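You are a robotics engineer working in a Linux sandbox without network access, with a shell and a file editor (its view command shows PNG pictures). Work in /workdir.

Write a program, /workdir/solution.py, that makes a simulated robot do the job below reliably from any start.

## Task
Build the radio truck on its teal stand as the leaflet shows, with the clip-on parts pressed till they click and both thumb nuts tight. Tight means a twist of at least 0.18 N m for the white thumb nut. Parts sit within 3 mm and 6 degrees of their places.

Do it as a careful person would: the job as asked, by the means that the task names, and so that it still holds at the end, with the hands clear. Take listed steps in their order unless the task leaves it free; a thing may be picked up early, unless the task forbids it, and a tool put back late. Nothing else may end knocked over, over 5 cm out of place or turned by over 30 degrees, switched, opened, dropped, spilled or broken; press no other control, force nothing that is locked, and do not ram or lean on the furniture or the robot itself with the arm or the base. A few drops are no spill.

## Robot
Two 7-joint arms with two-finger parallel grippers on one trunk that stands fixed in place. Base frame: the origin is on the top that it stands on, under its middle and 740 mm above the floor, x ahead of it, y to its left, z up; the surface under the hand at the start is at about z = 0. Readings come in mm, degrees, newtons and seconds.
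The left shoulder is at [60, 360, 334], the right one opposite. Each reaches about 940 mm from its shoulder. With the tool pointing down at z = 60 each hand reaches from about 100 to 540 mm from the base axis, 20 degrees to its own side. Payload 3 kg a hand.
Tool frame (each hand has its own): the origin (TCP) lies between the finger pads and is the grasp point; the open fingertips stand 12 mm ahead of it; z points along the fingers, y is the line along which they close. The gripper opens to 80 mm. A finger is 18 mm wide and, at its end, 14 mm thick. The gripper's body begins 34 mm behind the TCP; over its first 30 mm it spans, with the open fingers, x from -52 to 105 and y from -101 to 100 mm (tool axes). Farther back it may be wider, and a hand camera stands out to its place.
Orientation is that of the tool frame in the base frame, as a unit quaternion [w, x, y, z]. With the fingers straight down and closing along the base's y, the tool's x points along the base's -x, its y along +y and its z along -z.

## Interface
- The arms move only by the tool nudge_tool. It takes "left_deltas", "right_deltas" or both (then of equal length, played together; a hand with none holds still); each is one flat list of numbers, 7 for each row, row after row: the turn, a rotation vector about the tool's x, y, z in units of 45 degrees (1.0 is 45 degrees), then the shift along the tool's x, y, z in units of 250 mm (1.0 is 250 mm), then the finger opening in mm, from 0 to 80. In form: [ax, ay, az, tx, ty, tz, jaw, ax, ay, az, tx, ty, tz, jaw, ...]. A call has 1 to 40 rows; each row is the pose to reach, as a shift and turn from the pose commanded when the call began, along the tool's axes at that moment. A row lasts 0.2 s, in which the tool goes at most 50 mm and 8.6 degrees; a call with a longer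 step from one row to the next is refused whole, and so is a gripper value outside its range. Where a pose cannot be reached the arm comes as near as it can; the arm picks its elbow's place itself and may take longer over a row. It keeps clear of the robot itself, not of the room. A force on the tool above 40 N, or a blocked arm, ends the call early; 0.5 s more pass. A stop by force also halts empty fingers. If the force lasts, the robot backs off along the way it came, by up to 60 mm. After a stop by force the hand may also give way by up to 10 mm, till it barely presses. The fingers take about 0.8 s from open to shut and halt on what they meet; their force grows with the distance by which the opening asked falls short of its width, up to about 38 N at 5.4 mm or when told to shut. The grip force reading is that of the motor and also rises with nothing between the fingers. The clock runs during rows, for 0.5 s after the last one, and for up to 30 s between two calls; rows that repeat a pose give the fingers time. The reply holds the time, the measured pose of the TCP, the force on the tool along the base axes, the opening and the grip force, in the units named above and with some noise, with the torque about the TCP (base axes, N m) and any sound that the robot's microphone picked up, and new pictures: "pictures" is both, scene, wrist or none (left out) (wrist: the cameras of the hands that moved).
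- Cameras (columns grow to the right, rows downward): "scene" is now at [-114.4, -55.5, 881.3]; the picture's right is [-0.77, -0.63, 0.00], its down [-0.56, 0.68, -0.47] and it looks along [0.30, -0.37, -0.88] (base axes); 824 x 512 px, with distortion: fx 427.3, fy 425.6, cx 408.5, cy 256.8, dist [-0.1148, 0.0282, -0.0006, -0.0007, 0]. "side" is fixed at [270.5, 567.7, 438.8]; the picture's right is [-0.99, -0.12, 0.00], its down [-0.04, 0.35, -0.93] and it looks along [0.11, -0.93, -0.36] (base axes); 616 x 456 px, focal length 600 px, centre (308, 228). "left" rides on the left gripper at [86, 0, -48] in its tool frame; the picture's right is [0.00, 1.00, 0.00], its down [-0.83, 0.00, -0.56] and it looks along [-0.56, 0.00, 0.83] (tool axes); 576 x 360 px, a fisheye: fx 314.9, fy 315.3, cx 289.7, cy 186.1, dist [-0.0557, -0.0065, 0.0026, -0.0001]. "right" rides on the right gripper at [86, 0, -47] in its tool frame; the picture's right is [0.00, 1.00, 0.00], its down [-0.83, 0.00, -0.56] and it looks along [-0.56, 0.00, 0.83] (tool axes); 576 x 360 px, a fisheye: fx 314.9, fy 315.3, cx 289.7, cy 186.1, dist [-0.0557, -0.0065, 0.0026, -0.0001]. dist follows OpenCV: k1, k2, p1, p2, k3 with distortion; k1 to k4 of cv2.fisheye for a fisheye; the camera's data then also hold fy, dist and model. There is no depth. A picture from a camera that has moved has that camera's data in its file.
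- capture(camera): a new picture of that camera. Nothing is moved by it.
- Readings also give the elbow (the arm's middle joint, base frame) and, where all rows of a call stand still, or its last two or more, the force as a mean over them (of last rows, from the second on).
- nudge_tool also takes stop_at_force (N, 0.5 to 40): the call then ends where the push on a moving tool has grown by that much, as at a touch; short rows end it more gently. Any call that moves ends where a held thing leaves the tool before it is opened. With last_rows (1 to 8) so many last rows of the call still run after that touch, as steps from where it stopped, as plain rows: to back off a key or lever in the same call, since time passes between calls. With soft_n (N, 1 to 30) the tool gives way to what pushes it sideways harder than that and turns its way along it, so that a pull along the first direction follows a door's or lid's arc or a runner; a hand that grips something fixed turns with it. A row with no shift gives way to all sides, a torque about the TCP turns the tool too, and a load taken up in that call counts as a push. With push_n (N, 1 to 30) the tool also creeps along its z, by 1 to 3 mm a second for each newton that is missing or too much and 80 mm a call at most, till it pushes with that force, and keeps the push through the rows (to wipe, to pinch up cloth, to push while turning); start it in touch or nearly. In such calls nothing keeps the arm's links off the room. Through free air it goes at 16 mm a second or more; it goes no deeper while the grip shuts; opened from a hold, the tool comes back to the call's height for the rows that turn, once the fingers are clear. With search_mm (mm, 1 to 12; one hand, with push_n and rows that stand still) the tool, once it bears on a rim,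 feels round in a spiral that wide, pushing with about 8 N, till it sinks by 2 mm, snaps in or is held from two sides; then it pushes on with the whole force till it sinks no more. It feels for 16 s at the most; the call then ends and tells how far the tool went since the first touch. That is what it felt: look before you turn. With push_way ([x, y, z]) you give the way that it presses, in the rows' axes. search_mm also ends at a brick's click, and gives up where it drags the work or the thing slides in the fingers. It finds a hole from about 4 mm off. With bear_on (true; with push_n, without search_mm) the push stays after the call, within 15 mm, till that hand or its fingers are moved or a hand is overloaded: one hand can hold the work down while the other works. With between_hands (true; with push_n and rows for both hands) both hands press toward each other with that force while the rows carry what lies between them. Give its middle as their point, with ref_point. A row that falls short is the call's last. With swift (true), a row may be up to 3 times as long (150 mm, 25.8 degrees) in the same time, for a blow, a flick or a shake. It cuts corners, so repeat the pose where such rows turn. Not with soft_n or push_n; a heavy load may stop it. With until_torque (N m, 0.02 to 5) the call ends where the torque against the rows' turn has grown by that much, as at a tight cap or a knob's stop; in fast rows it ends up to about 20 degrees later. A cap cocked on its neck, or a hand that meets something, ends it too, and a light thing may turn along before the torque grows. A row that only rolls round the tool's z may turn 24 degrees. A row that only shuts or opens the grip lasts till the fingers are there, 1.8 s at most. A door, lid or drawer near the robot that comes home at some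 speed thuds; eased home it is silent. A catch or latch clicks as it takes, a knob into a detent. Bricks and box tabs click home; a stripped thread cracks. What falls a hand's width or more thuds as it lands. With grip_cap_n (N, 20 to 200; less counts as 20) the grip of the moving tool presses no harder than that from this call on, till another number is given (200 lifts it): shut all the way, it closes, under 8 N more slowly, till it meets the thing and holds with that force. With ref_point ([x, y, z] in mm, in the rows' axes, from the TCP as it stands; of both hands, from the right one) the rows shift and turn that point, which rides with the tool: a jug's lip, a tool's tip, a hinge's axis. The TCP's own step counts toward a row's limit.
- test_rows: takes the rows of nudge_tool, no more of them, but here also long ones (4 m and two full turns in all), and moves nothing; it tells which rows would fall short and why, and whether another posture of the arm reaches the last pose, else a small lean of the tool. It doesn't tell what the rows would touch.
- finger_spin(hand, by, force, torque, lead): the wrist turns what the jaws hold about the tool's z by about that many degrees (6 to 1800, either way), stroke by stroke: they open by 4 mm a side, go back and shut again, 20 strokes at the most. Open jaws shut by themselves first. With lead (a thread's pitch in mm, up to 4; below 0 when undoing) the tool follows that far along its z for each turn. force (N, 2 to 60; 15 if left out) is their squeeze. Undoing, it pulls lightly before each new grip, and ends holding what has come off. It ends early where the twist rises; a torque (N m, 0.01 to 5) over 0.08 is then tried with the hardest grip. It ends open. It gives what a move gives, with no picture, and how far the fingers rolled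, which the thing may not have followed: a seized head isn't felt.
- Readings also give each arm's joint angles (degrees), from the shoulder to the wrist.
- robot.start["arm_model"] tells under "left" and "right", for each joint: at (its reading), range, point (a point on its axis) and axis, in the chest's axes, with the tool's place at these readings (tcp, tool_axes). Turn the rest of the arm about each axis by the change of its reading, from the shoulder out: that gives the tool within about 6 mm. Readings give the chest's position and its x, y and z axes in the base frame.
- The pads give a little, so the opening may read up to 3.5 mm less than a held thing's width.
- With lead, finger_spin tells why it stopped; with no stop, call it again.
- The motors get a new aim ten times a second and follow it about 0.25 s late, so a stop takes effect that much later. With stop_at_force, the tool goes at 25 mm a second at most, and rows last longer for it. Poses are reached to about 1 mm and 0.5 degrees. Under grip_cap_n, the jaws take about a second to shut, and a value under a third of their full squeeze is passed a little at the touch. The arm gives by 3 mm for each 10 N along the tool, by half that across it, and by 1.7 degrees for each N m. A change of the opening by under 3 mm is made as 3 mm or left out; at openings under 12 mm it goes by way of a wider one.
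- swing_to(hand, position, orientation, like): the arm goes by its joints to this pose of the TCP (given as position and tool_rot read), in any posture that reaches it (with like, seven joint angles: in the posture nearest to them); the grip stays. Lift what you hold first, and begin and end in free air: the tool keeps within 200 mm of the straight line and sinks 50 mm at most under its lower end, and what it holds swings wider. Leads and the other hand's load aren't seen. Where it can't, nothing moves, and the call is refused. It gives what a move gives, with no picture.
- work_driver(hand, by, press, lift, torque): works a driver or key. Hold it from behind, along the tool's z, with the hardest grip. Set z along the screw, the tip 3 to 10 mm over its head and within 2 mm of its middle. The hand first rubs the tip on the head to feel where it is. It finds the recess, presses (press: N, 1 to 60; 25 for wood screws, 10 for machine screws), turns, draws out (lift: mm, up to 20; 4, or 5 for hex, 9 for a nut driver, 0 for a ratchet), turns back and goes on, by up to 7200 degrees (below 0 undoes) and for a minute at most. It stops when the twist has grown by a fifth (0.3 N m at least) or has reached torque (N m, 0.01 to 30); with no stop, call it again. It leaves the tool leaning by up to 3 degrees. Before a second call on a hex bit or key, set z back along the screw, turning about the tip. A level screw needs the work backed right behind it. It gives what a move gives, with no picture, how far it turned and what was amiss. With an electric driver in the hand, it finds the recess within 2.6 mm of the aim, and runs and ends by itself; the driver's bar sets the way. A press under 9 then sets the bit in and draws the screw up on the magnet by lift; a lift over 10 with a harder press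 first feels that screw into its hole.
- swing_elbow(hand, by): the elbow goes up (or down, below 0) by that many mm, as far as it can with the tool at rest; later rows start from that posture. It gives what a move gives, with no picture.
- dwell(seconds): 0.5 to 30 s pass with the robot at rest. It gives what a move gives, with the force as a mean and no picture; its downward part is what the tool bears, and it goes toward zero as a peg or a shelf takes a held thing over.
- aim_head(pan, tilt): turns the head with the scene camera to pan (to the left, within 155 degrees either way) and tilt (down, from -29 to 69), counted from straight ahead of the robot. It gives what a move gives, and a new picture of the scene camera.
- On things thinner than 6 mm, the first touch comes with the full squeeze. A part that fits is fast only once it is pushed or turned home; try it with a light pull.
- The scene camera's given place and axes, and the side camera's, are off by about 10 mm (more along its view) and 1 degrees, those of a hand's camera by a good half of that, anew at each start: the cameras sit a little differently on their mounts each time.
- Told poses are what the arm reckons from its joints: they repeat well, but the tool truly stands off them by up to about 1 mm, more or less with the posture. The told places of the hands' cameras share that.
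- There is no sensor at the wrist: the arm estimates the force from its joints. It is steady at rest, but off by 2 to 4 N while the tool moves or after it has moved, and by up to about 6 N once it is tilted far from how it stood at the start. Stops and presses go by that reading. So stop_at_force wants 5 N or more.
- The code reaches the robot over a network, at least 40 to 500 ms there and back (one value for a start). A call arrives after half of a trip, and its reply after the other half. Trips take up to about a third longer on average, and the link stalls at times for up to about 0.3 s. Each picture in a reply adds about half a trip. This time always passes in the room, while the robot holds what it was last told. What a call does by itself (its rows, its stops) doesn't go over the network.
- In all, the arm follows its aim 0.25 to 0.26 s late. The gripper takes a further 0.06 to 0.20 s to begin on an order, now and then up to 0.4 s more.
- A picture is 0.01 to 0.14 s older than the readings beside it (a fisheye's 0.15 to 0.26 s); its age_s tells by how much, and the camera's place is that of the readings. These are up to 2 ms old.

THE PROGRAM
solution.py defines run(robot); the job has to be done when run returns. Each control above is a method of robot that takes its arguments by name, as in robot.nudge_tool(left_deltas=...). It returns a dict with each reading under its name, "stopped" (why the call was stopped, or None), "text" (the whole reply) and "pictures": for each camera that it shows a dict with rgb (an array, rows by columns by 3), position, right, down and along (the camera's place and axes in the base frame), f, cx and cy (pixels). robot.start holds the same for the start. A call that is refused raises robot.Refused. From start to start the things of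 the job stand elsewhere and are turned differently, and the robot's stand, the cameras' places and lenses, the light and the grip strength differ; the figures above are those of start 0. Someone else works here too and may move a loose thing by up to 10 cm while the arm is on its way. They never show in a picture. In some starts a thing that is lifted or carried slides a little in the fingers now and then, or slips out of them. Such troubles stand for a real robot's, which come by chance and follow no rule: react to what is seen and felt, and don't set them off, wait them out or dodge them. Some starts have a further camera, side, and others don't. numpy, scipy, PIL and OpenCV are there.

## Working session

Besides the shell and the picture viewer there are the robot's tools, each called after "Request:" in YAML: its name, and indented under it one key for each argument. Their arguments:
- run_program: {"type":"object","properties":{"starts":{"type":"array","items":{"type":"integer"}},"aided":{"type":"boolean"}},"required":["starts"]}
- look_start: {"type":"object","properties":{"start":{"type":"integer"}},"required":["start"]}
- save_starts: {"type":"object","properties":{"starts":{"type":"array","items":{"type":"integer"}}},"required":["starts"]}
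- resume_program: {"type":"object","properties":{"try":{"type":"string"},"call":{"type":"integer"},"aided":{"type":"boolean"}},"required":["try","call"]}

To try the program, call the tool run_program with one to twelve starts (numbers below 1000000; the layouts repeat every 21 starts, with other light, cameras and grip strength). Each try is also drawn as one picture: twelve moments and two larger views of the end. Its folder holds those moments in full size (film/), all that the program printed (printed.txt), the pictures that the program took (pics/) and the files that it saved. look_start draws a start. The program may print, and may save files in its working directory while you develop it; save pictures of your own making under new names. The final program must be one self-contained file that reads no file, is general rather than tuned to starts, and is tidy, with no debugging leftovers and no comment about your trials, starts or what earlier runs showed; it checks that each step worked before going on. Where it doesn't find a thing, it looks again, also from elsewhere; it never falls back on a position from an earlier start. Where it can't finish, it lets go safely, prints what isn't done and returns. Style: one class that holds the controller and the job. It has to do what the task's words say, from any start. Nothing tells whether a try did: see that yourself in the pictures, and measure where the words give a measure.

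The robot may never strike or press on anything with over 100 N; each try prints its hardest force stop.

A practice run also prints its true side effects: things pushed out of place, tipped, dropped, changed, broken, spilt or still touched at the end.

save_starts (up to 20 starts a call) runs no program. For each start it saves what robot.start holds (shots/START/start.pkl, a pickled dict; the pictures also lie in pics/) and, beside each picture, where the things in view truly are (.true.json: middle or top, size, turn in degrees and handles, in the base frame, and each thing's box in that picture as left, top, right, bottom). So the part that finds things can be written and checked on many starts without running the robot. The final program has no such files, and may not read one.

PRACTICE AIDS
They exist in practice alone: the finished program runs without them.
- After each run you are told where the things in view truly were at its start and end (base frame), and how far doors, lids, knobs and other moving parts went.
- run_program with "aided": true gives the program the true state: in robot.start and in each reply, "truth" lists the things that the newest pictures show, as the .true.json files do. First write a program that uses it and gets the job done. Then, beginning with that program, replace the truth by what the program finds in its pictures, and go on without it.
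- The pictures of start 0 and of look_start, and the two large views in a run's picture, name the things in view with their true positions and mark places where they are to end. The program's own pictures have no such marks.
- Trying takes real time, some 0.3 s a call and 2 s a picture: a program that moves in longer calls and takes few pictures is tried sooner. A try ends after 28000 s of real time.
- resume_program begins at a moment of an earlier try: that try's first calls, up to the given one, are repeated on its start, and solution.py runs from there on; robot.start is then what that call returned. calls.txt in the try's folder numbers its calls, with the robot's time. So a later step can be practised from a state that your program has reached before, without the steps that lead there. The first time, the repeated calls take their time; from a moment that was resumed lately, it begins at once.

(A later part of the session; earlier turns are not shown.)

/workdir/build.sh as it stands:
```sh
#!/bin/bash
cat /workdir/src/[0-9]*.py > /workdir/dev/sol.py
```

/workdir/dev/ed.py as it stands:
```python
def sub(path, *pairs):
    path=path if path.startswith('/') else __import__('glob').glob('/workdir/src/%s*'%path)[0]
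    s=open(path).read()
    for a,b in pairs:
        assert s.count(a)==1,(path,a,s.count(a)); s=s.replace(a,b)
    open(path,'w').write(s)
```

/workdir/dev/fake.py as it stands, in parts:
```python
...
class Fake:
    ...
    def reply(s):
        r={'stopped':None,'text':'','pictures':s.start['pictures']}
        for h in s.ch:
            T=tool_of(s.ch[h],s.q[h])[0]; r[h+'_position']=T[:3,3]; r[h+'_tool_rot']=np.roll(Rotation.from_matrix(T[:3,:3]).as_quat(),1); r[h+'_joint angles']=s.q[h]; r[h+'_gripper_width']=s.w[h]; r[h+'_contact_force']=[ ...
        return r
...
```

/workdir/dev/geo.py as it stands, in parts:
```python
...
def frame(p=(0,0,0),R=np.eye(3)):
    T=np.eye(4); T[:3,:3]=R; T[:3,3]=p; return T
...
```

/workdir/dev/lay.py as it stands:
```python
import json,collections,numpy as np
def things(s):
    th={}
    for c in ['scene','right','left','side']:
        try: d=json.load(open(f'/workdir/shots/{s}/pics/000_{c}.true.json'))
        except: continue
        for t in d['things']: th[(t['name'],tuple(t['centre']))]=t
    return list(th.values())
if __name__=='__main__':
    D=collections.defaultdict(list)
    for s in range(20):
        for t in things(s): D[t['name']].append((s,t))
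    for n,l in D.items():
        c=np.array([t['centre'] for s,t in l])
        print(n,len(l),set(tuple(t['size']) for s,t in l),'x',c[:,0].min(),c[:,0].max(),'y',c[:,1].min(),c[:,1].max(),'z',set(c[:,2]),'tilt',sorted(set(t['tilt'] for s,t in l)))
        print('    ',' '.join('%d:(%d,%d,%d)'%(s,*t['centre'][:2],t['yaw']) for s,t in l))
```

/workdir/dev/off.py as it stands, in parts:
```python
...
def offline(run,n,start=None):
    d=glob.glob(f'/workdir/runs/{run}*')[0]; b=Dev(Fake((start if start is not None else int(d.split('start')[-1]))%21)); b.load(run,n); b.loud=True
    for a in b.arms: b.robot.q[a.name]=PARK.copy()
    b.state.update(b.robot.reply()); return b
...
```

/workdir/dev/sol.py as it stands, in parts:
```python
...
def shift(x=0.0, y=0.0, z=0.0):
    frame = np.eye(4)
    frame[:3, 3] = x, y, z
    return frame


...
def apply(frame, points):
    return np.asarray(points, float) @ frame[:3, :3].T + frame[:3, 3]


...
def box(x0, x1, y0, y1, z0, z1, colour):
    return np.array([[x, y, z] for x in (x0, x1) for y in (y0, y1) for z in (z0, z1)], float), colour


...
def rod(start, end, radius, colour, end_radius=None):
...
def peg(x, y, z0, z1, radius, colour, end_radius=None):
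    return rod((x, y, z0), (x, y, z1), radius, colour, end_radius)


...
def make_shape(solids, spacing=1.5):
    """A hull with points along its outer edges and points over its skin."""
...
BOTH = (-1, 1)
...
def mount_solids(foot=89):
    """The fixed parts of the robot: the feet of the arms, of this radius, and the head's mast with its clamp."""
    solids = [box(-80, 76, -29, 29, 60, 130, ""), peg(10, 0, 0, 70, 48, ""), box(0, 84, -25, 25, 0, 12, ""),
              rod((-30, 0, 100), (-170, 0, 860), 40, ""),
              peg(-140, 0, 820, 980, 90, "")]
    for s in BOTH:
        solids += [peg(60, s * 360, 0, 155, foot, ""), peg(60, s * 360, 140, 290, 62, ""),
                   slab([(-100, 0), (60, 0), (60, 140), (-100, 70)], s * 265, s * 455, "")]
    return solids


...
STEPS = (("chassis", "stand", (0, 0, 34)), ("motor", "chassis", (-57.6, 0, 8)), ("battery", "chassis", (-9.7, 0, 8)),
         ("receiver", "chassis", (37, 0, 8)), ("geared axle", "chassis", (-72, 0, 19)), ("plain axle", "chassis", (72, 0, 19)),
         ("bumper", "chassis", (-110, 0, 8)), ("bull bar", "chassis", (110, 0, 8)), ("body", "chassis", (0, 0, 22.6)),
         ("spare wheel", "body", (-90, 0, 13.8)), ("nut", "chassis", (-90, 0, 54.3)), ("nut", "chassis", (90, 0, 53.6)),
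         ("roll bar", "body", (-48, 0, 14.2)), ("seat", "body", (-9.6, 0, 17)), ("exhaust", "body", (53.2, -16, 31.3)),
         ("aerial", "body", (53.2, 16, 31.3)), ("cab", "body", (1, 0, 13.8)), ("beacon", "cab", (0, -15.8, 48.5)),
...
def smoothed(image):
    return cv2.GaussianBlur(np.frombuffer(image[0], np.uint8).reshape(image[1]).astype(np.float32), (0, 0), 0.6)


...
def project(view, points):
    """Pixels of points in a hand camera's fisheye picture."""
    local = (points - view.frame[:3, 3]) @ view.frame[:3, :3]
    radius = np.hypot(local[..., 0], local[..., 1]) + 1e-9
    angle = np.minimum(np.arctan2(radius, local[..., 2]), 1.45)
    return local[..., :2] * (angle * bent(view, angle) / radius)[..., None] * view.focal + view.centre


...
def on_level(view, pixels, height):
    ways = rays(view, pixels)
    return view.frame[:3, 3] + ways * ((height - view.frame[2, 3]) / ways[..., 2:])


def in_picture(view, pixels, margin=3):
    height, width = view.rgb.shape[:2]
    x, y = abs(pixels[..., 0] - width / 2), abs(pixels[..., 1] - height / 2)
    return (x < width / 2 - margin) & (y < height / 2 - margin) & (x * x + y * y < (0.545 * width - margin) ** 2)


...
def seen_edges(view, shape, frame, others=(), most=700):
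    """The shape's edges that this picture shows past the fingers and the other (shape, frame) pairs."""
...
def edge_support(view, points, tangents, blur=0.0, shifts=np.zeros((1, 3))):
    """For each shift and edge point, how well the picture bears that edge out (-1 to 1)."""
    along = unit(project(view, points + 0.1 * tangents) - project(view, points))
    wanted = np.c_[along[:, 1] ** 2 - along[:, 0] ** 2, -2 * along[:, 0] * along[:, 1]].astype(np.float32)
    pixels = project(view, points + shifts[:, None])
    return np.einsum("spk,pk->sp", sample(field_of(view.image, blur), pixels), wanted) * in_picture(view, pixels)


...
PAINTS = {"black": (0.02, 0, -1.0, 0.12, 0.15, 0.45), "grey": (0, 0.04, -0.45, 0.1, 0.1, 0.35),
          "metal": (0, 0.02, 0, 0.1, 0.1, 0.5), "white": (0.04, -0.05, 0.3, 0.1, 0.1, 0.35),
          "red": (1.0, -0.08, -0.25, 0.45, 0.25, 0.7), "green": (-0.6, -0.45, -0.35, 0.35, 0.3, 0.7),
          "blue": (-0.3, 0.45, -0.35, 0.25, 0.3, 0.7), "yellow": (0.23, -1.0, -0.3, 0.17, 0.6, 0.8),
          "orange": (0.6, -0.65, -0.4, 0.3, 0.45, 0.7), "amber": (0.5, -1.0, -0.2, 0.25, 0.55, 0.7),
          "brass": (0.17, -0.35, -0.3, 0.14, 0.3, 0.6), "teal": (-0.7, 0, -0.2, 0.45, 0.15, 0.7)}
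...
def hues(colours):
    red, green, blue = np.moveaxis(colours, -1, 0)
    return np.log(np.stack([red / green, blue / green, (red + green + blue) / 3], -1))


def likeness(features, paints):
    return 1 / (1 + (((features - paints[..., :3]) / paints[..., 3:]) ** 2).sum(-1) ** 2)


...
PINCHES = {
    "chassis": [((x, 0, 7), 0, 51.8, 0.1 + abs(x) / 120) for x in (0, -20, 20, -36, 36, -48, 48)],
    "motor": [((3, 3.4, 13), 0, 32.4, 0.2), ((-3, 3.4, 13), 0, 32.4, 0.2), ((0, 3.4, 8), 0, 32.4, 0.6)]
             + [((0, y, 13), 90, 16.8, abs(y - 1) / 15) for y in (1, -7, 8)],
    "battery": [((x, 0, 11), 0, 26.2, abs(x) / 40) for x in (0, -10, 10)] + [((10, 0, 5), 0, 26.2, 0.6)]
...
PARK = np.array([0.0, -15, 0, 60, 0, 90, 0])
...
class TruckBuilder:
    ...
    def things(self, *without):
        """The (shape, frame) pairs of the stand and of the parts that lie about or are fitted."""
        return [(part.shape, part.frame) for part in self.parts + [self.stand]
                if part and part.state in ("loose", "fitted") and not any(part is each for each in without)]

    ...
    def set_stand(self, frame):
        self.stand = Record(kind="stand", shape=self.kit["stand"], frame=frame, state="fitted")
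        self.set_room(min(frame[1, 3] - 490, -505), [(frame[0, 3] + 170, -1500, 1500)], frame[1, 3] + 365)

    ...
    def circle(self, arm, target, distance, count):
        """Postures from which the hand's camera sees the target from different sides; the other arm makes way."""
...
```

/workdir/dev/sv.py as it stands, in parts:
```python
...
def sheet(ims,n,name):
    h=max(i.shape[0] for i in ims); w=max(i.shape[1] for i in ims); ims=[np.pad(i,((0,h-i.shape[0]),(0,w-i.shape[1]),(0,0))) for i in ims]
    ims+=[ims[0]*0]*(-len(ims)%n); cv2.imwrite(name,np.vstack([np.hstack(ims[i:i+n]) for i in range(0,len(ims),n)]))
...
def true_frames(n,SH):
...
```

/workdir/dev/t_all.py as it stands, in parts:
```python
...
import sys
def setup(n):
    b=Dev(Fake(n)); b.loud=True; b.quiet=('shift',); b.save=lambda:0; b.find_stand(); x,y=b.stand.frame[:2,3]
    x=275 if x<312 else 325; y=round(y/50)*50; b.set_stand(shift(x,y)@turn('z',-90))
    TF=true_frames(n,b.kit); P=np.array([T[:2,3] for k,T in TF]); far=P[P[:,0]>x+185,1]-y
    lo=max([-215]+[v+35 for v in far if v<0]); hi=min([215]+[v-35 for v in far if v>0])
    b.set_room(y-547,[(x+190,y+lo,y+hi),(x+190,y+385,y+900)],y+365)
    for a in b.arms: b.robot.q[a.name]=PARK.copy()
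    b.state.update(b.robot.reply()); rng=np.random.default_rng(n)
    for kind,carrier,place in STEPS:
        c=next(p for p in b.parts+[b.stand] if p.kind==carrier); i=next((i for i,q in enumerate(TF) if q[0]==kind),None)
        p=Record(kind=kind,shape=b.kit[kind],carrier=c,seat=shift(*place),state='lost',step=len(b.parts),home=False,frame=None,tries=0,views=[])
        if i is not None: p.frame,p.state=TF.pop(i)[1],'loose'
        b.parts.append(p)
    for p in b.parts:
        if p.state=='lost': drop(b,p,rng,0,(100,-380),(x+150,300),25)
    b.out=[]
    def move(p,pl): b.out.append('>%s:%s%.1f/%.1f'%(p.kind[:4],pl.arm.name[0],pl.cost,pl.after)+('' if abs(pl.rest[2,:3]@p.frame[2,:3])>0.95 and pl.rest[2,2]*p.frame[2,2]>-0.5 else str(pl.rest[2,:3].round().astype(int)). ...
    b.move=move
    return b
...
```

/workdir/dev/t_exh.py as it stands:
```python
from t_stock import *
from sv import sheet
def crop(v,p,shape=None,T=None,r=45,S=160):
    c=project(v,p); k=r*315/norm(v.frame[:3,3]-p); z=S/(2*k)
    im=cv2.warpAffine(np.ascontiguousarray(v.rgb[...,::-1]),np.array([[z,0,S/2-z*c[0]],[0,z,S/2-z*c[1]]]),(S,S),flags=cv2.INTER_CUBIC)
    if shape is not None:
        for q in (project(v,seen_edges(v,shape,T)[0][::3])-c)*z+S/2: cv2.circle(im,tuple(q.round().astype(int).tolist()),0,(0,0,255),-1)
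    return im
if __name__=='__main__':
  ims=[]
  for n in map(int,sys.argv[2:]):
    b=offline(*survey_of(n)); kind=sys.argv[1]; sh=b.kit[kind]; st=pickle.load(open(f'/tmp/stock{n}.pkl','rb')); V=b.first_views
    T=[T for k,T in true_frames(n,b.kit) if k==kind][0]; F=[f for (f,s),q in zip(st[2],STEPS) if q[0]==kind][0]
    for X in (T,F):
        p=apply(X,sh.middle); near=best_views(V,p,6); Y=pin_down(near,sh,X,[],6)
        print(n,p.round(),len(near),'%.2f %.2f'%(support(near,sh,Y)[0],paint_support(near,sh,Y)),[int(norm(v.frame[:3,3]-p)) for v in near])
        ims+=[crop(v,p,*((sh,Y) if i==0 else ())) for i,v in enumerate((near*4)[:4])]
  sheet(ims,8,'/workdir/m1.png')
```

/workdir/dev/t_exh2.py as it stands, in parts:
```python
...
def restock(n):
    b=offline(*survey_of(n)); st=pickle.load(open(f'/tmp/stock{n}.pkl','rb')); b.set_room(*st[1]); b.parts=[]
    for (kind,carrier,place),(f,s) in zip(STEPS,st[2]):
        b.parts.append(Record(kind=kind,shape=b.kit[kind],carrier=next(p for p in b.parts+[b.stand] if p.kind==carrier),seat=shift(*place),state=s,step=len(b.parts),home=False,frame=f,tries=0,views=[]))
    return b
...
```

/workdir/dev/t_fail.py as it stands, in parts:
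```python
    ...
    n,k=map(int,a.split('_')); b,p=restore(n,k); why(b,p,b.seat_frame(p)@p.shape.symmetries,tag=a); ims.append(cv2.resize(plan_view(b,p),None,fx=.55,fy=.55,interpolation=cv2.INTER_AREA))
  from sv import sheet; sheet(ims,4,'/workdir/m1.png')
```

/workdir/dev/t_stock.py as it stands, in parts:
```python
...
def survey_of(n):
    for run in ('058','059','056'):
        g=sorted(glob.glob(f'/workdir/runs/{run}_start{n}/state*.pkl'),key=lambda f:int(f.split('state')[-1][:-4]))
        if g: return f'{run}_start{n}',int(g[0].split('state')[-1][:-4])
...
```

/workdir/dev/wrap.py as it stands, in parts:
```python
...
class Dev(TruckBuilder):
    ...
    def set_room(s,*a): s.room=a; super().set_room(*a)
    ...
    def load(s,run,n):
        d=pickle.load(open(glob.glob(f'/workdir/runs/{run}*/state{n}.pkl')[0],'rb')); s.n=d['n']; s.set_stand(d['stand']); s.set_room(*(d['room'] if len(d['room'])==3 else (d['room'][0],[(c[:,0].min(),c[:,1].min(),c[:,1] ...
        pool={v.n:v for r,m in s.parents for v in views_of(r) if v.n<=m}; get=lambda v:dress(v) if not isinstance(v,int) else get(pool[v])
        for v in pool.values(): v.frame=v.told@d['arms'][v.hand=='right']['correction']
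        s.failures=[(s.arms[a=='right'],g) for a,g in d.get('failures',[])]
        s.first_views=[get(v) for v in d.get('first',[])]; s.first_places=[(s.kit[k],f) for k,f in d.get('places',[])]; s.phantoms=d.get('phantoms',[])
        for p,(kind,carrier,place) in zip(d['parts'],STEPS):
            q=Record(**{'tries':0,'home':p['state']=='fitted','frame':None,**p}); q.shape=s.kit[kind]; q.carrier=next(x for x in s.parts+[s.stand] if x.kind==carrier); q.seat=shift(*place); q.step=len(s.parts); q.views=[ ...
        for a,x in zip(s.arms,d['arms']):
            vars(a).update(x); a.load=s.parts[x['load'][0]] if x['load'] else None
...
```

View /workdir/m1.png

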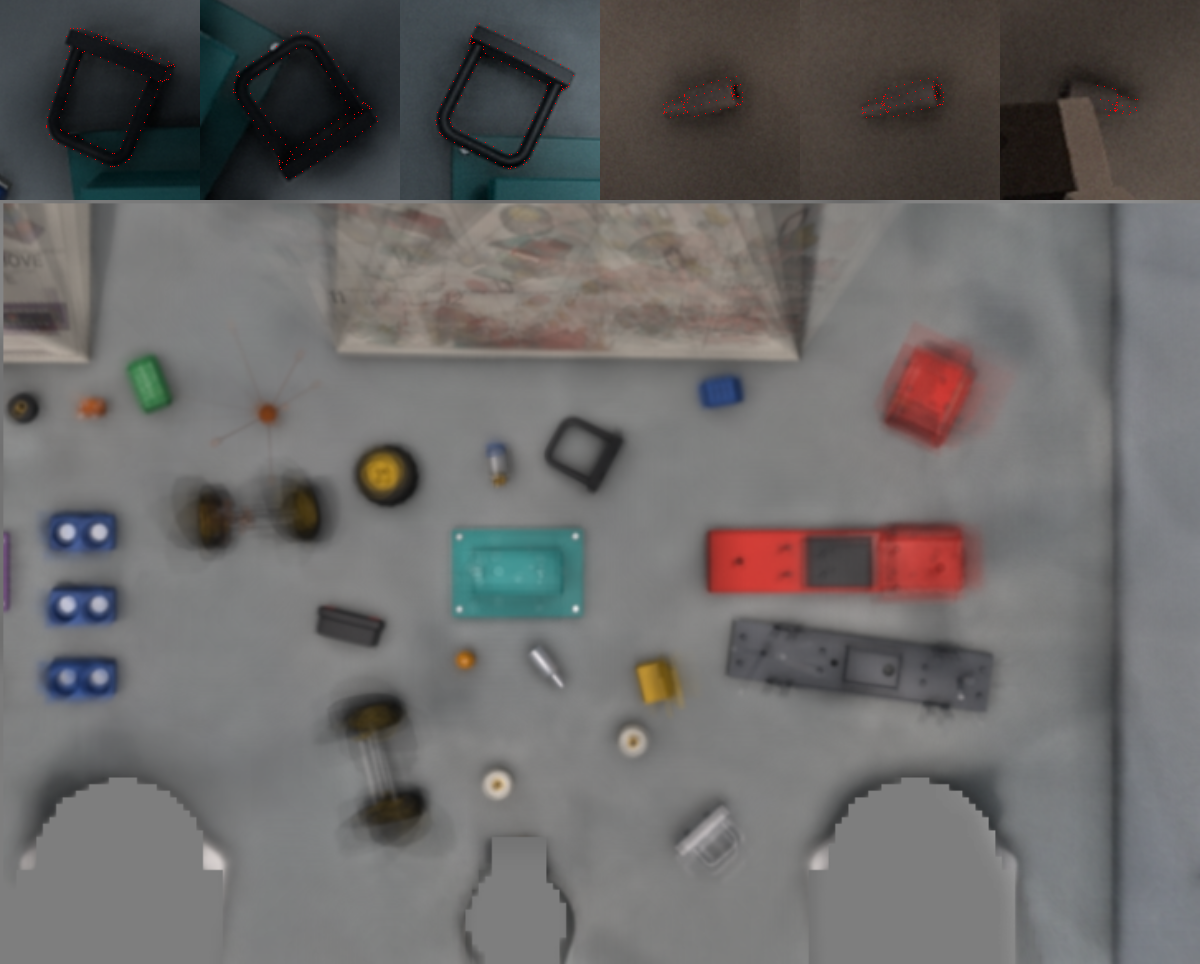

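```bash
cd /workdir && ls shots/12/pics | head -12; cd dev; cat > /tmp/t.py <<'E'
from t_exh import *
from t_exh2 import *
b=restock(12); V=b.first_views; pts=[]
for v in V:
    f=hues((smoothed(v.image)+2)/v.grey); m=(likeness(f,np.array(PAINTS['amber']))>0.6).astype(np.uint8); k,l,st,ce=cv2.connectedComponentsWithStats(m)
    for i in range(1,k):
        if st[i,4]>25:
            p=on_level(v,ce[i],8)
            if min(norm(apply(f,s.skin[::3])[:,:2]-p[:2],axis=1).min() for s,f in b.things())>12 and p[0]<520: pts.append(p[:2].round().astype(int).tolist()+[int(st[i,4])])
print(sorted(pts))
E
../py /tmp/t.py | cut -c1-1200
```

```text
000_left.json
000_left.png
000_left.true.json
000_right.json
000_right.png
000_right.true.json
000_scene.json
000_scene.png
000_scene.true.json
000_side.json
000_side.png
000_side.true.json
[[62, -5, 68], [63, -4, 31], [67, -8, 105], [67, -3, 49], [70, -9, 31], [72, -5, 32], [72, -5, 135], [72, -4, 53], [73, -4, 42], [74, -8, 82], [350, 326, 36], [476, 390, 32], [477, 385, 47], [478, 387, 44], [479, 392, 28], [482, 397, 34]]
```

```bash
cd /workdir/dev; cat > /tmp/t.py <<'E'
from t_exh import *
from t_exh2 import *
b=restock(12); m=np.array([71,-5,8.]); V=[v for v in b.first_views if in_picture(v,project(v,m),20)]
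V.sort(key=lambda v:norm(v.frame[:3,3]-m)); sheet([crop(v,m,r=80,S=240) for v in V[:8]],4,'/workdir/m1.png'); print([v.frame[:3,3].round().astype(int).tolist() for v in V[:8]])
E
../py /tmp/t.py | cut -c1-1200
```

```text
[[231, -53, 237], [232, 62, 238], [37, -4, 346], [120, 30, 345], [127, -150, 343], [361, -146, 202], [346, 165, 200], [267, -141, 332]]
```

View /workdir/m1.png

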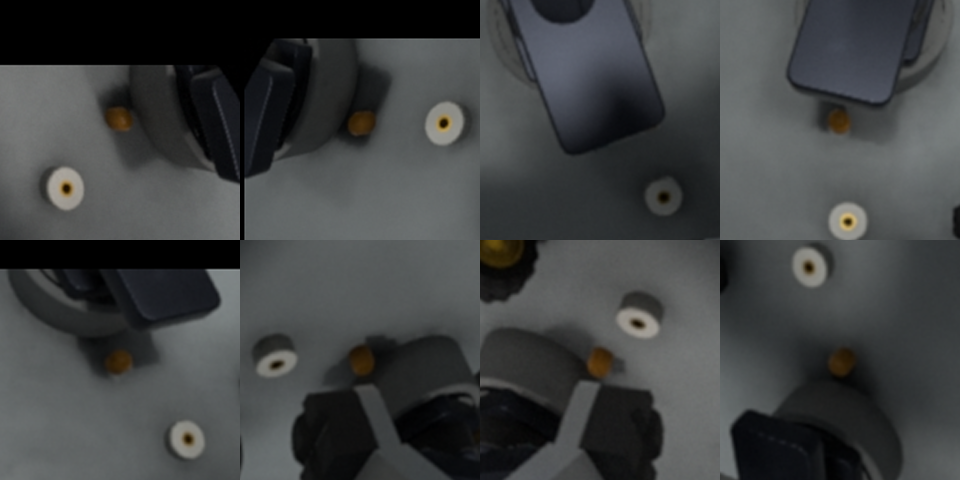

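```bash
cd /workdir/dev; cat > /tmp/t.py <<'E'
from sv import *
import json,os
ims=[]
for n in range(20):
    f=f'/workdir/shots/{n}/pics/000_side'
    if not os.path.exists(f+'.json'): continue
    j=json.load(open(f+'.json')); R=np.array([j['right'],j['down'],j['along']]); e=np.array(j['position']); P=lambda p:(lambda q:q[...,:2]/q[...,2:]*j['f']+[j['cx'],j['cy']])((np.array(p,float)-e)@R.T)
    c=P([40,0,70]); im=cv2.imread(f+'.png')
    if not(40<c[0]<im.shape[1]-40 and 40<c[1]<im.shape[0]-40): continue
    k=110*j['f']/norm(e-[40,0,70]); S=400; z=S/2/k; im=cv2.warpAffine(im,np.array([[z,0,S/2-z*c[0]],[0,z,S/2-z*c[1]]]),(S,S),flags=cv2.INTER_CUBIC); im=(255*(im/255.)**0.6).astype(np.uint8)
    s=np.sign(e[1])*26
    for x in range(0,101,20):
        for h in range(0,141,20):
            q=(P([x,s,h])-c)*z+S/2; cv2.circle(im,tuple(q.round().astype(int).tolist()),1,(0,0,255) if x==80 or h==100 else (0,255,0),-1)
    ims.append(im); print(n,e.round())
sheet(ims[:6],3,'/workdir/m1.png')
E
../py /tmp/t.py | cut -c1-100 | head -8
```

```text
1 [136. 807. 390.]
3 [439. 781. 463.]
5 [215. 556. 530.]
6 [261. 546. 346.]
7 [401. 827. 359.]
8 [314. 779. 488.]
9 [455. 791. 498.]
10 [472. 765. 512.]
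```

View /workdir/m1.png

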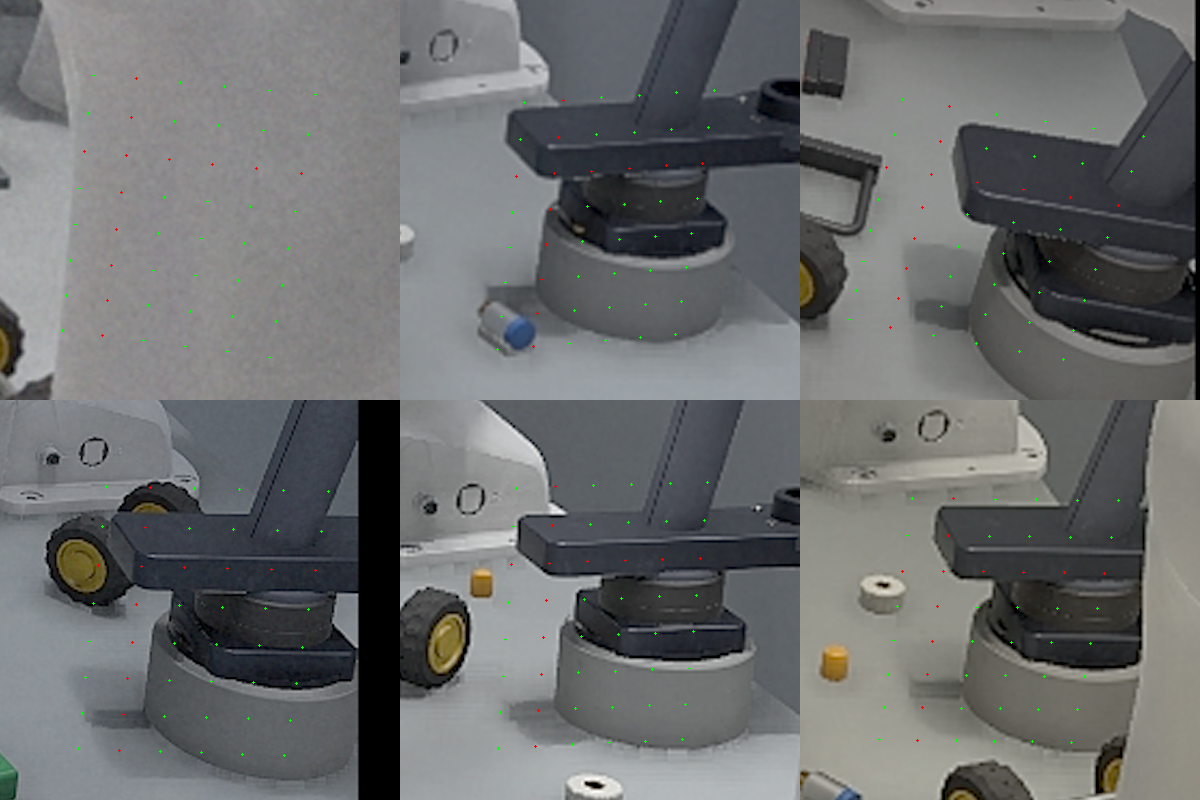

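```bash
cd /workdir/dev; cat > /tmp/t.py <<'E'
from t_exh import *
from t_exh2 import *
V=[]
for n in (3,7,9,10,11,12,17,18):
    b=offline(*survey_of(n)); m=np.array([50,0,90.]); W=[v for v in b.first_views if in_picture(v,project(v,m),40) and norm(v.frame[:3,3]-m)<330]
    for v in W: v.blockers=v.blockers[1:]
    V+=W[:4]
print(len(V)); V=V[:22]
def solids(p): return [box(-30,p[0],p[1],p[2],p[3],p[4],'black')],[peg(p[5],p[6],0,p[7],p[8],'grey')]
def score(p,k):
    A,B=[make_shape(s,3) for s in solids(p)]; tot=0
    for v in V:
        P,T=seen_edges(v,*((A,np.eye(4)) if k==0 else (B,np.eye(4),[(A,np.eye(4))]))); ok=P[:,0]>10
        if ok.any(): tot+=edge_support(v,P[ok],T[ok],1.0).sum()
    return tot
p=np.array([78,-26,26,90,110,10,0,42,50.])
for step in (3,3,1.5,1,1):
    for i in range(9):
        c=[p+np.eye(9)[i]*step*k for k in (-2,-1,0,1,2)]; p=c[np.argmax([score(q,i>4) for q in c])]
    print(p,flush=True)
sh=make_shape(sum(solids(p),[]),1); sheet([crop(v,np.array([40,0,70.]),sh,np.eye(4),r=80,S=300) for v in V[::3][:8]],4,'/workdir/m1.png')
E
../py /tmp/t.py | cut -c1-200
```

```text
20
[ 72. -26.  26.  87. 107.   4.   0.  48.  47.]
[ 72. -26.  26.  87. 107.   4.   0.  54.  47.]
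[ 72.  -26.   24.5  87.  107.    5.5   0.   54.   47. ]
[ 73.  -26.   24.5  87.  107.    5.5   0.   54.   47. ]
[ 73.  -26.   24.5  87.  107.    5.5   0.   54.   47. ]
```

View /workdir/m1.png

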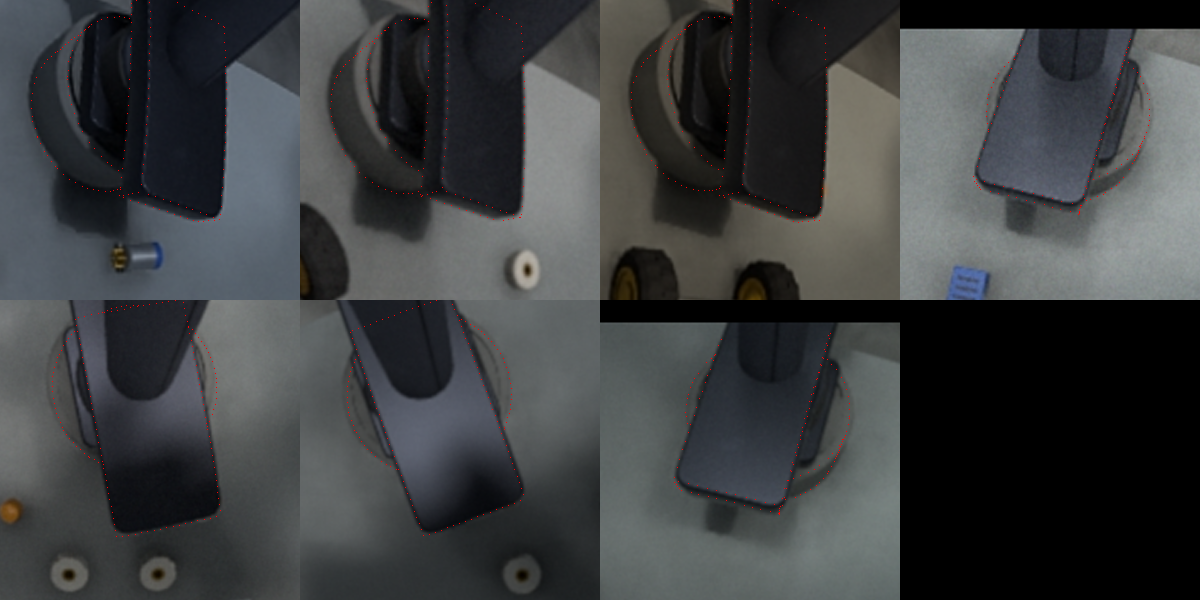

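```bash
cd /workdir && cat > /tmp/e1.py <<'E'
from ed import sub
sub('20_', ('''    solids = [box(-80, 76, -29, 29, 60, 130, ""), peg(10, 0, 0, 70, 48, ""), box(0, 84, -25, 25, 0, 12, ""),
              rod((-30, 0, 100), (-170, 0, 860), 40, ""),
              peg(-140, 0, 820, 980, 90, "")]
''','''    solids = [peg(5, 0, 0, 54, 47, ""), peg(5, 0, 54, 86, 43, ""), box(-80, 74, -26, 26, 86, 108, ""),
              rod((-22, 0, 108), (-170, 0, 860), 38, ""), peg(-140, 0, 820, 980, 90, "")]
'''))
sub('45_',('''for x in (0, -20, 20, -36, 36, -48, 48)],
''','''for x in (0, -20, 20, -36, 36, -48, 48)]
               + [((s * 104, 0, 6), 0, 51.8, 2.5) for s in BOTH] + [((s * 90, 0, 45), 90, 5.8, 3) for s in BOTH],
'''))
sub('/workdir/dev/wrap.py',("v.frame=v.told@d['arms'][v.hand=='right']['correction']","v.frame=v.told@d['arms'][v.hand=='right']['correction']; v.blockers[0]=(s.screens,np.eye(4))"))
s=open('/workdir/dev/t_all.py').read()
a,b=s.index('def setup(n):'),s.index("    b.out=[]")
s=s[:a]+'''def setup(n):
    b=Dev(Fake(n)); b.loud=True; b.quiet=('shift',); b.save=lambda:0; st=pickle.load(open(f'/workdir/dev/stock/stock{n}.pkl','rb')); b.set_stand(st[0]); b.set_room(*st[1])
    for a in b.arms: b.robot.q[a.name]=PARK.copy()
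    b.state.update(b.robot.reply()); TF=true_frames(n,b.kit)
    for (kind,carrier,place),(f,state) in zip(STEPS,st[2]):
        if state=='lost': f=[T for k,T in TF if k==kind][0]
        b.parts.append(Record(kind=kind,shape=b.kit[kind],carrier=next(p for p in b.parts+[b.stand] if p.kind==carrier),seat=shift(*place),state='loose',step=len(b.parts),home=False,frame=f,tries=0,views=[]))
'''+s[b:]
open('/workdir/dev/t_all.py','w').write(s)
E
./py /tmp/e1.py; ./build.sh; cd dev; (../py t_stock.py 5 17 > /tmp/a.txt & ../py t_stock.py 12; wait; cat /tmp/a.txt); mkdir -p stock; cp /tmp/stock*.pkl stock/; rm -f /tmp/fail*; (../py t_all.py 0 1 2 3 4 5 6 7 8 9 2>&1 | cut -c1-330 > /tmp/a.txt &  ../py t_all.py 10 11 12 13 14 15 16 17 18 19 2>&1 | cut -c1-330 > /tmp/b.txt; wait); cat /tmp/a.txt /tmp/b.txt
```

```text
12 [324.   0.] 36s motor:d0 a1 m0.70 bea(71,-6):0.98
732 MB
5 [ 325. -199.] 37s motor:d1 a1 m0.87 exhaust:LOST
17 [325.   1.] 34s motor:d1 a0 m0.84
812 MB
Still running in the background as job /tmp/bash_jobs.1000/52b80ecf1587 (pid 14053).
```

```bash
cat /tmp/a.txt /tmp/b.txt | sed 's/\[ *3[0-9. -]*\]//; s/[0-9]*MB//'
```

```text
0  157s  >aeri:l0.4/0.2 >plai:r1.2/0.4 >gear:r0.9/0.0 >cab:r2.4/0.5 >rece:r1.4/0.7 >batt:l1.5/0.7 >beac:l3.5/0.3 >nut:l3.2/0.8 >chas:r1.4/1.1 >exha:r1.9/2.6 >nut:l1.6/0.2 >bump:r2.0/1.3 (125s) >bull:r0.5/2.3 >body:r0.4/1.8 ROLL =r3.3 >seat:r0.5/0.5 EXHAU=r2.7 >beac:r4.2/0.6
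1  30s  >seat:r0.8/0.1 >bull:l1.8/2.7 >spar:r0.8/0.3 >rece:r0.8/0.4 >beac:l0.8/0.1 >exha:r2.2/2.7 >nut:l0.8/0.2 >bump:l1.0/1.0 (12s) >batt:l1.2/0.6 BULL =r2.7 >roll:r1.3/3.8 ROLL =l3.8 >exha:l1.9/2.7 EXHAU=l2.7
2  39s  >plai:r0.6/0.0 >cab:l1.2/0.5 (9s) >bull:l0.8/2.6 >aeri:r0.5/0.3 >roll:l2.6/3.9 ROLL =l3.9 EXHAU=XX
3  42s  >aeri:r0.6/0.3 >body:l1.1/0.4 >seat:r1.2/0.4 >roll:r1.9/4.1 >nut:r0.5/0.1 (10s) MOTOR=XX >cab:l0.5/0.3 >bump:r0.4/1.2 BULL =r3.6 >nut:l1.8/0.1 ROLL =l3.9 >exha:l1.5/2.4
4  47s  >seat:r1.4/0.4 >bull:r1.5/2.5 >moto:r1.5/1.5 >spar:l0.4/0.3 >roll:l3.2/4.4 >batt:l1.1/0.6 >beac:l1.1/0.6 >nut:l3.2/0.1 (20s) >bump:r1.3/1.0 >body:r0.3/1.8 >roll:l1.2/3.7 ROLL =r3.7 >exha:r0.7/2.3
5  23s  >bull:r3.7/2.5 >batt:r1.6/0.6 >exha:r0.9/2.7 >nut:l0.5/0.4 (9s) >bump:l2.0/1.0 >roll:l2.3/3.7 ROLL =r3.7
6 [ 275.95 -249.56] 81s  >bull:r1.0/2.8 >roll:r1.3/3.6 >rece:l1.6/0.8 >beac:l2.5/0.5 >beac:l0.9/0.7 >nut:l2.8/1.3 (18s) CHASS=XX(28s) >batt:l2.4/0.8 BULL =r2.7 >nut:r2.6/1.3 >roll:l0.6/3.6 ROLL =r3.6 >exha:r0.8/2.5 EXHAU=r2.7 >cab:r0.4/0.4
7  33s  >plai:r0.4/0.0 >bull:r1.8/2.6 >roll:r1.0/4.0 >batt:r1.0/0.6 >exha:r0.6/2.3 (9s) >chas:l6.0/0.9 >bump:r0.7/1.1 BULL =r2.6 ROLL =l3.9
8  44s  >bull:r0.7/2.1 >roll:r0.8/3.8 >rece:l0.6/0.5 >exha:l1.4/2.4 >bump:l0.8/1.0 (7s) >moto:r1.9/1.5 BODY=XX >nut:l2.1/0.2 ROLL =r3.8 EXHAU=l2.7 >cab:r4.6/0.2
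9  29s  >gear:r0.6/0.0 >bull:l1.7/2.4 >rece:l0.6/0.4 >beac:r0.4/0.2 (8s) >chas:l3.8/0.9 >nut:l2.7/0.2 ROLL =r4.4
10  52s  >plai:l0.3/0.0 >seat:l0.6/0.1 >bull:r0.3/2.5 >exha:r1.2/2.7 (12s) >chas:l6.8/0.5 >moto:r0.8/1.5 >rece:r2.3/0.4 >bump:l1.1/1.2 NUT=XX ROLL =XX >exha:l1.4/2.7 EXHAU=l2.7
11  50s  >plai:r0.3/0.2 >moto:l0.2/1.5 >roll:l1.5/3.8 >rece:r0.6/0.4 (11s) >bump:r1.1/1.1 BULL =XX >nut:l1.6/0.3 >nut:l1.9/0.2 >roll:l1.5/3.8 ROLL =r3.8 >seat:r2.6/0.3 EXHAU=l2.7
12  35s  >seat:l0.6/0.1 >spar:r0.5/0.3 >roll:r1.8/3.8 >beac:r0.5/0.2 >exha:l1.4/2.4 >bump:r0.9/1.0 (9s) >bull:l5.1/2.6 BULL =r2.6 >roll:r2.6/3.8 ROLL =r3.8 EXHAU=l2.8 BEACO=l4.4
13  46s  >plai:r0.3/0.2 >cab:l0.9/0.4 >spar:r0.4/0.3 >nut:l0.5/0.1 (9s) >chas:l4.5/1.7 >cab:l0.7/0.4 >rece:l3.2/0.6 BULL =r2.7 >roll:r0.8/3.7 ROLL =r3.7 >seat:l3.0/0.3 EXHAU=r3.1
14  21s  >rece:r1.2/0.4 >beac:l0.3/0.2 >exha:r1.0/2.4 >bump:r1.2/1.2 (6s) >chas:l4.8/0.6 >bull:l3.5/2.5 >roll:r0.7/3.8 ROLL =l3.8
15  27s  >aeri:r0.5/0.2 >bull:l0.3/2.6 >roll:r1.3/3.7 >spar:r2.5/0.3 >rece:l0.7/0.4 >nut:l0.7/0.1 >bump:r0.5/1.1 (9s) >chas:l4.9/0.9 >moto:r2.4/1.5 BULL =r2.8 ROLL =r3.7
16  49s  >plai:r0.6/0.4 >body:r1.0/0.9 >moto:l0.4/1.5 >roll:r1.7/3.9 >rece:l2.5/0.7 >exha:r2.8/2.4 (12s) >chas:l5.4/0.5 BULL =XX >roll:r2.2/3.8 ROLL =r3.8 SEAT=XX >cab:r1.6/0.1
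17  21s  >bull:r0.8/2.5 >moto:l1.3/1.5 >roll:r0.9/4.1 >beac:r0.5/0.2 >nut:l0.7/0.1 >bump:r1.6/1.0 (9s) ROLL =r3.9 >exha:l4.5/2.7 EXHAU=l2.7
18  26s  >bull:l1.3/1.1 >seat:l0.5/0.3 >spar:l0.6/0.4 >batt:r0.9/0.6 >nut:r0.7/0.3 >nut:r1.0/0.4 >exha:r1.6/2.4 (11s) >roll:r1.1/3.8 ROLL =r3.8 >exha:r1.0/2.3
19  39s  >aeri:l0.4/0.2 >bull:r1.2/2.4 >moto:l0.6/1.5 >roll:r0.7/3.7 >nut:l0.4/0.1 >bump:l1.3/1.0 (11s) >aeri:r0.8/0.2 >batt:r1.0/0.6 ROLL =r3.7 >exha:r1.9/2.3 >cab:r1.4/0.2 BEACO=r3.6
```

```bash
cd /workdir/dev; ls /tmp/fail*; ../py t_fail.py 2_14 3_1 6_0 8_8 10_11 10_12 11_7 16_7 16_13 2>&1 | cut -c1-200
```

```text
/tmp/fail10_10.pkl
/tmp/fail10_12.pkl
/tmp/fail11_7.pkl
/tmp/fail16_13.pkl
/tmp/fail16_7.pkl
/tmp/fail2_14.pkl
/tmp/fail3_1.pkl
/tmp/fail6_0.pkl
/tmp/fail8_8.pkl
2_14 exhaust [272. -30.   7.] n 96 take 0 leave 72 all 0  left pick 0 place 13 right pick 0 place 17
3_1 motor [86. 37.  0.] n 999 take 0 leave 35 all 0  left pick 0 place 20 right pick 0 place 20
6_0 chassis [ 203. -655.   -0.] n 992 take 357 leave 693 all 324  left pick 0 place 13 right pick 0 place 5
8_8 body [ 304. -407.   -0.] n 692 take 472 leave 306 all 244  left pick 0 place 19 right pick 0 place 18
Traceback (most recent call last):
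  File "/workdir/dev/t_fail.py", line 18, in <module>
    n,k=map(int,a.split('_')); b,p=restore(n,k); why(b,p,b.seat_frame(p)@p.shape.symmetries,tag=a); ims.append(cv2.resize(plan_view(b,p),None,fx=.55,fy=.55,interpolation=cv2.INTER_AREA))
                                   ~~~~~~~^^^^^
  File "/workdir/dev/t_fail.py", line 5, in restore
    for p,(f,s) in zip(b.parts,pickle.load(open(f'/tmp/fail{n}_{k}.pkl','rb'))): p.frame,p.state=f,s
                                           ~~~~^^^^^^^^^^^^^^^^^^^^^^^^^^^^^^
FileNotFoundError: [Errno 2] No such file or directory: '/tmp/fail10_11.pkl'
```

View /workdir/m1.png

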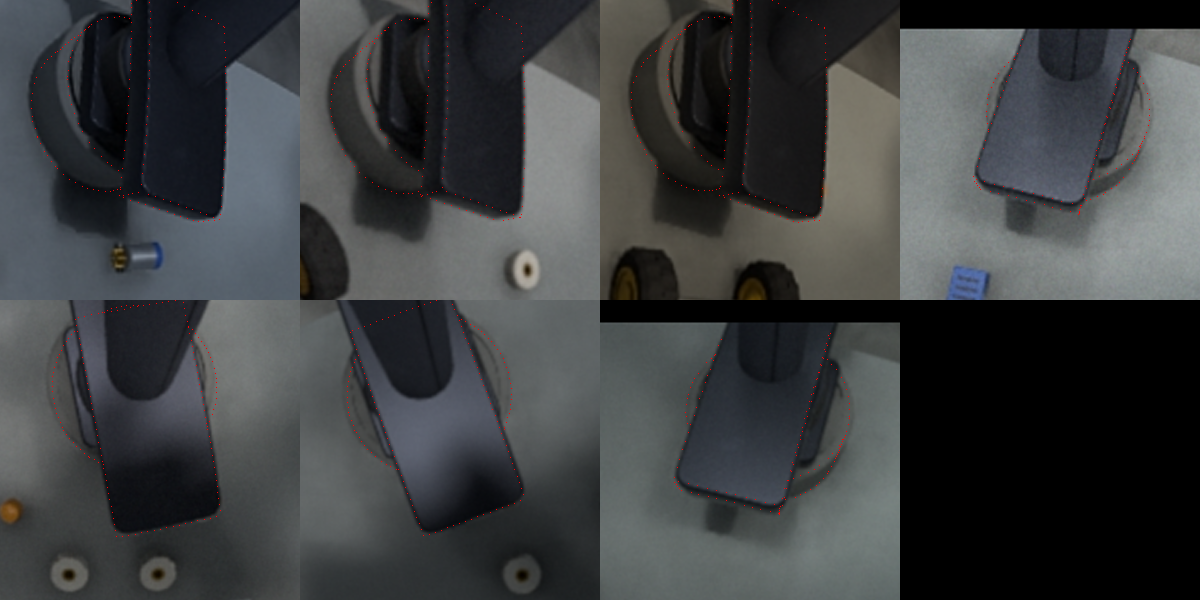

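```bash
cd /workdir/dev; sed -i 's/sheet(ims,4,/sheet(ims,5,/; s/fx=.55,fy=.55/fx=.42,fy=.42/' t_fail.py; ../py t_fail.py 2_14 3_1 6_0 8_8 10_10 10_12 11_7 16_7 16_13 2>&1 | cut -c1-200 | tail -5
```

```text
10_10 nut [  17. -258.    0.] n 60 take 0 leave 60 all 0  left pick 0 place 20 right pick 0 place 20
10_12 roll bar [259.   3.   9.] n 36 take 0 leave 0 all 0  left pick 0 place 0 right pick 0 place 0
11_7 bull bar [ 567. -295.    9.] n 120 take 0 leave 63 all 0  left pick 0 place 20 right pick 0 place 20
16_7 bull bar [ 139. -529.    8.] n 116 take 0 leave 78 all 0  left pick 0 place 0 right pick 0 place 19
16_13 seat [ 464. -283.   -0.] n 420 take 0 leave 105 all 0  left pick 0 place 20 right pick 0 place 13
```

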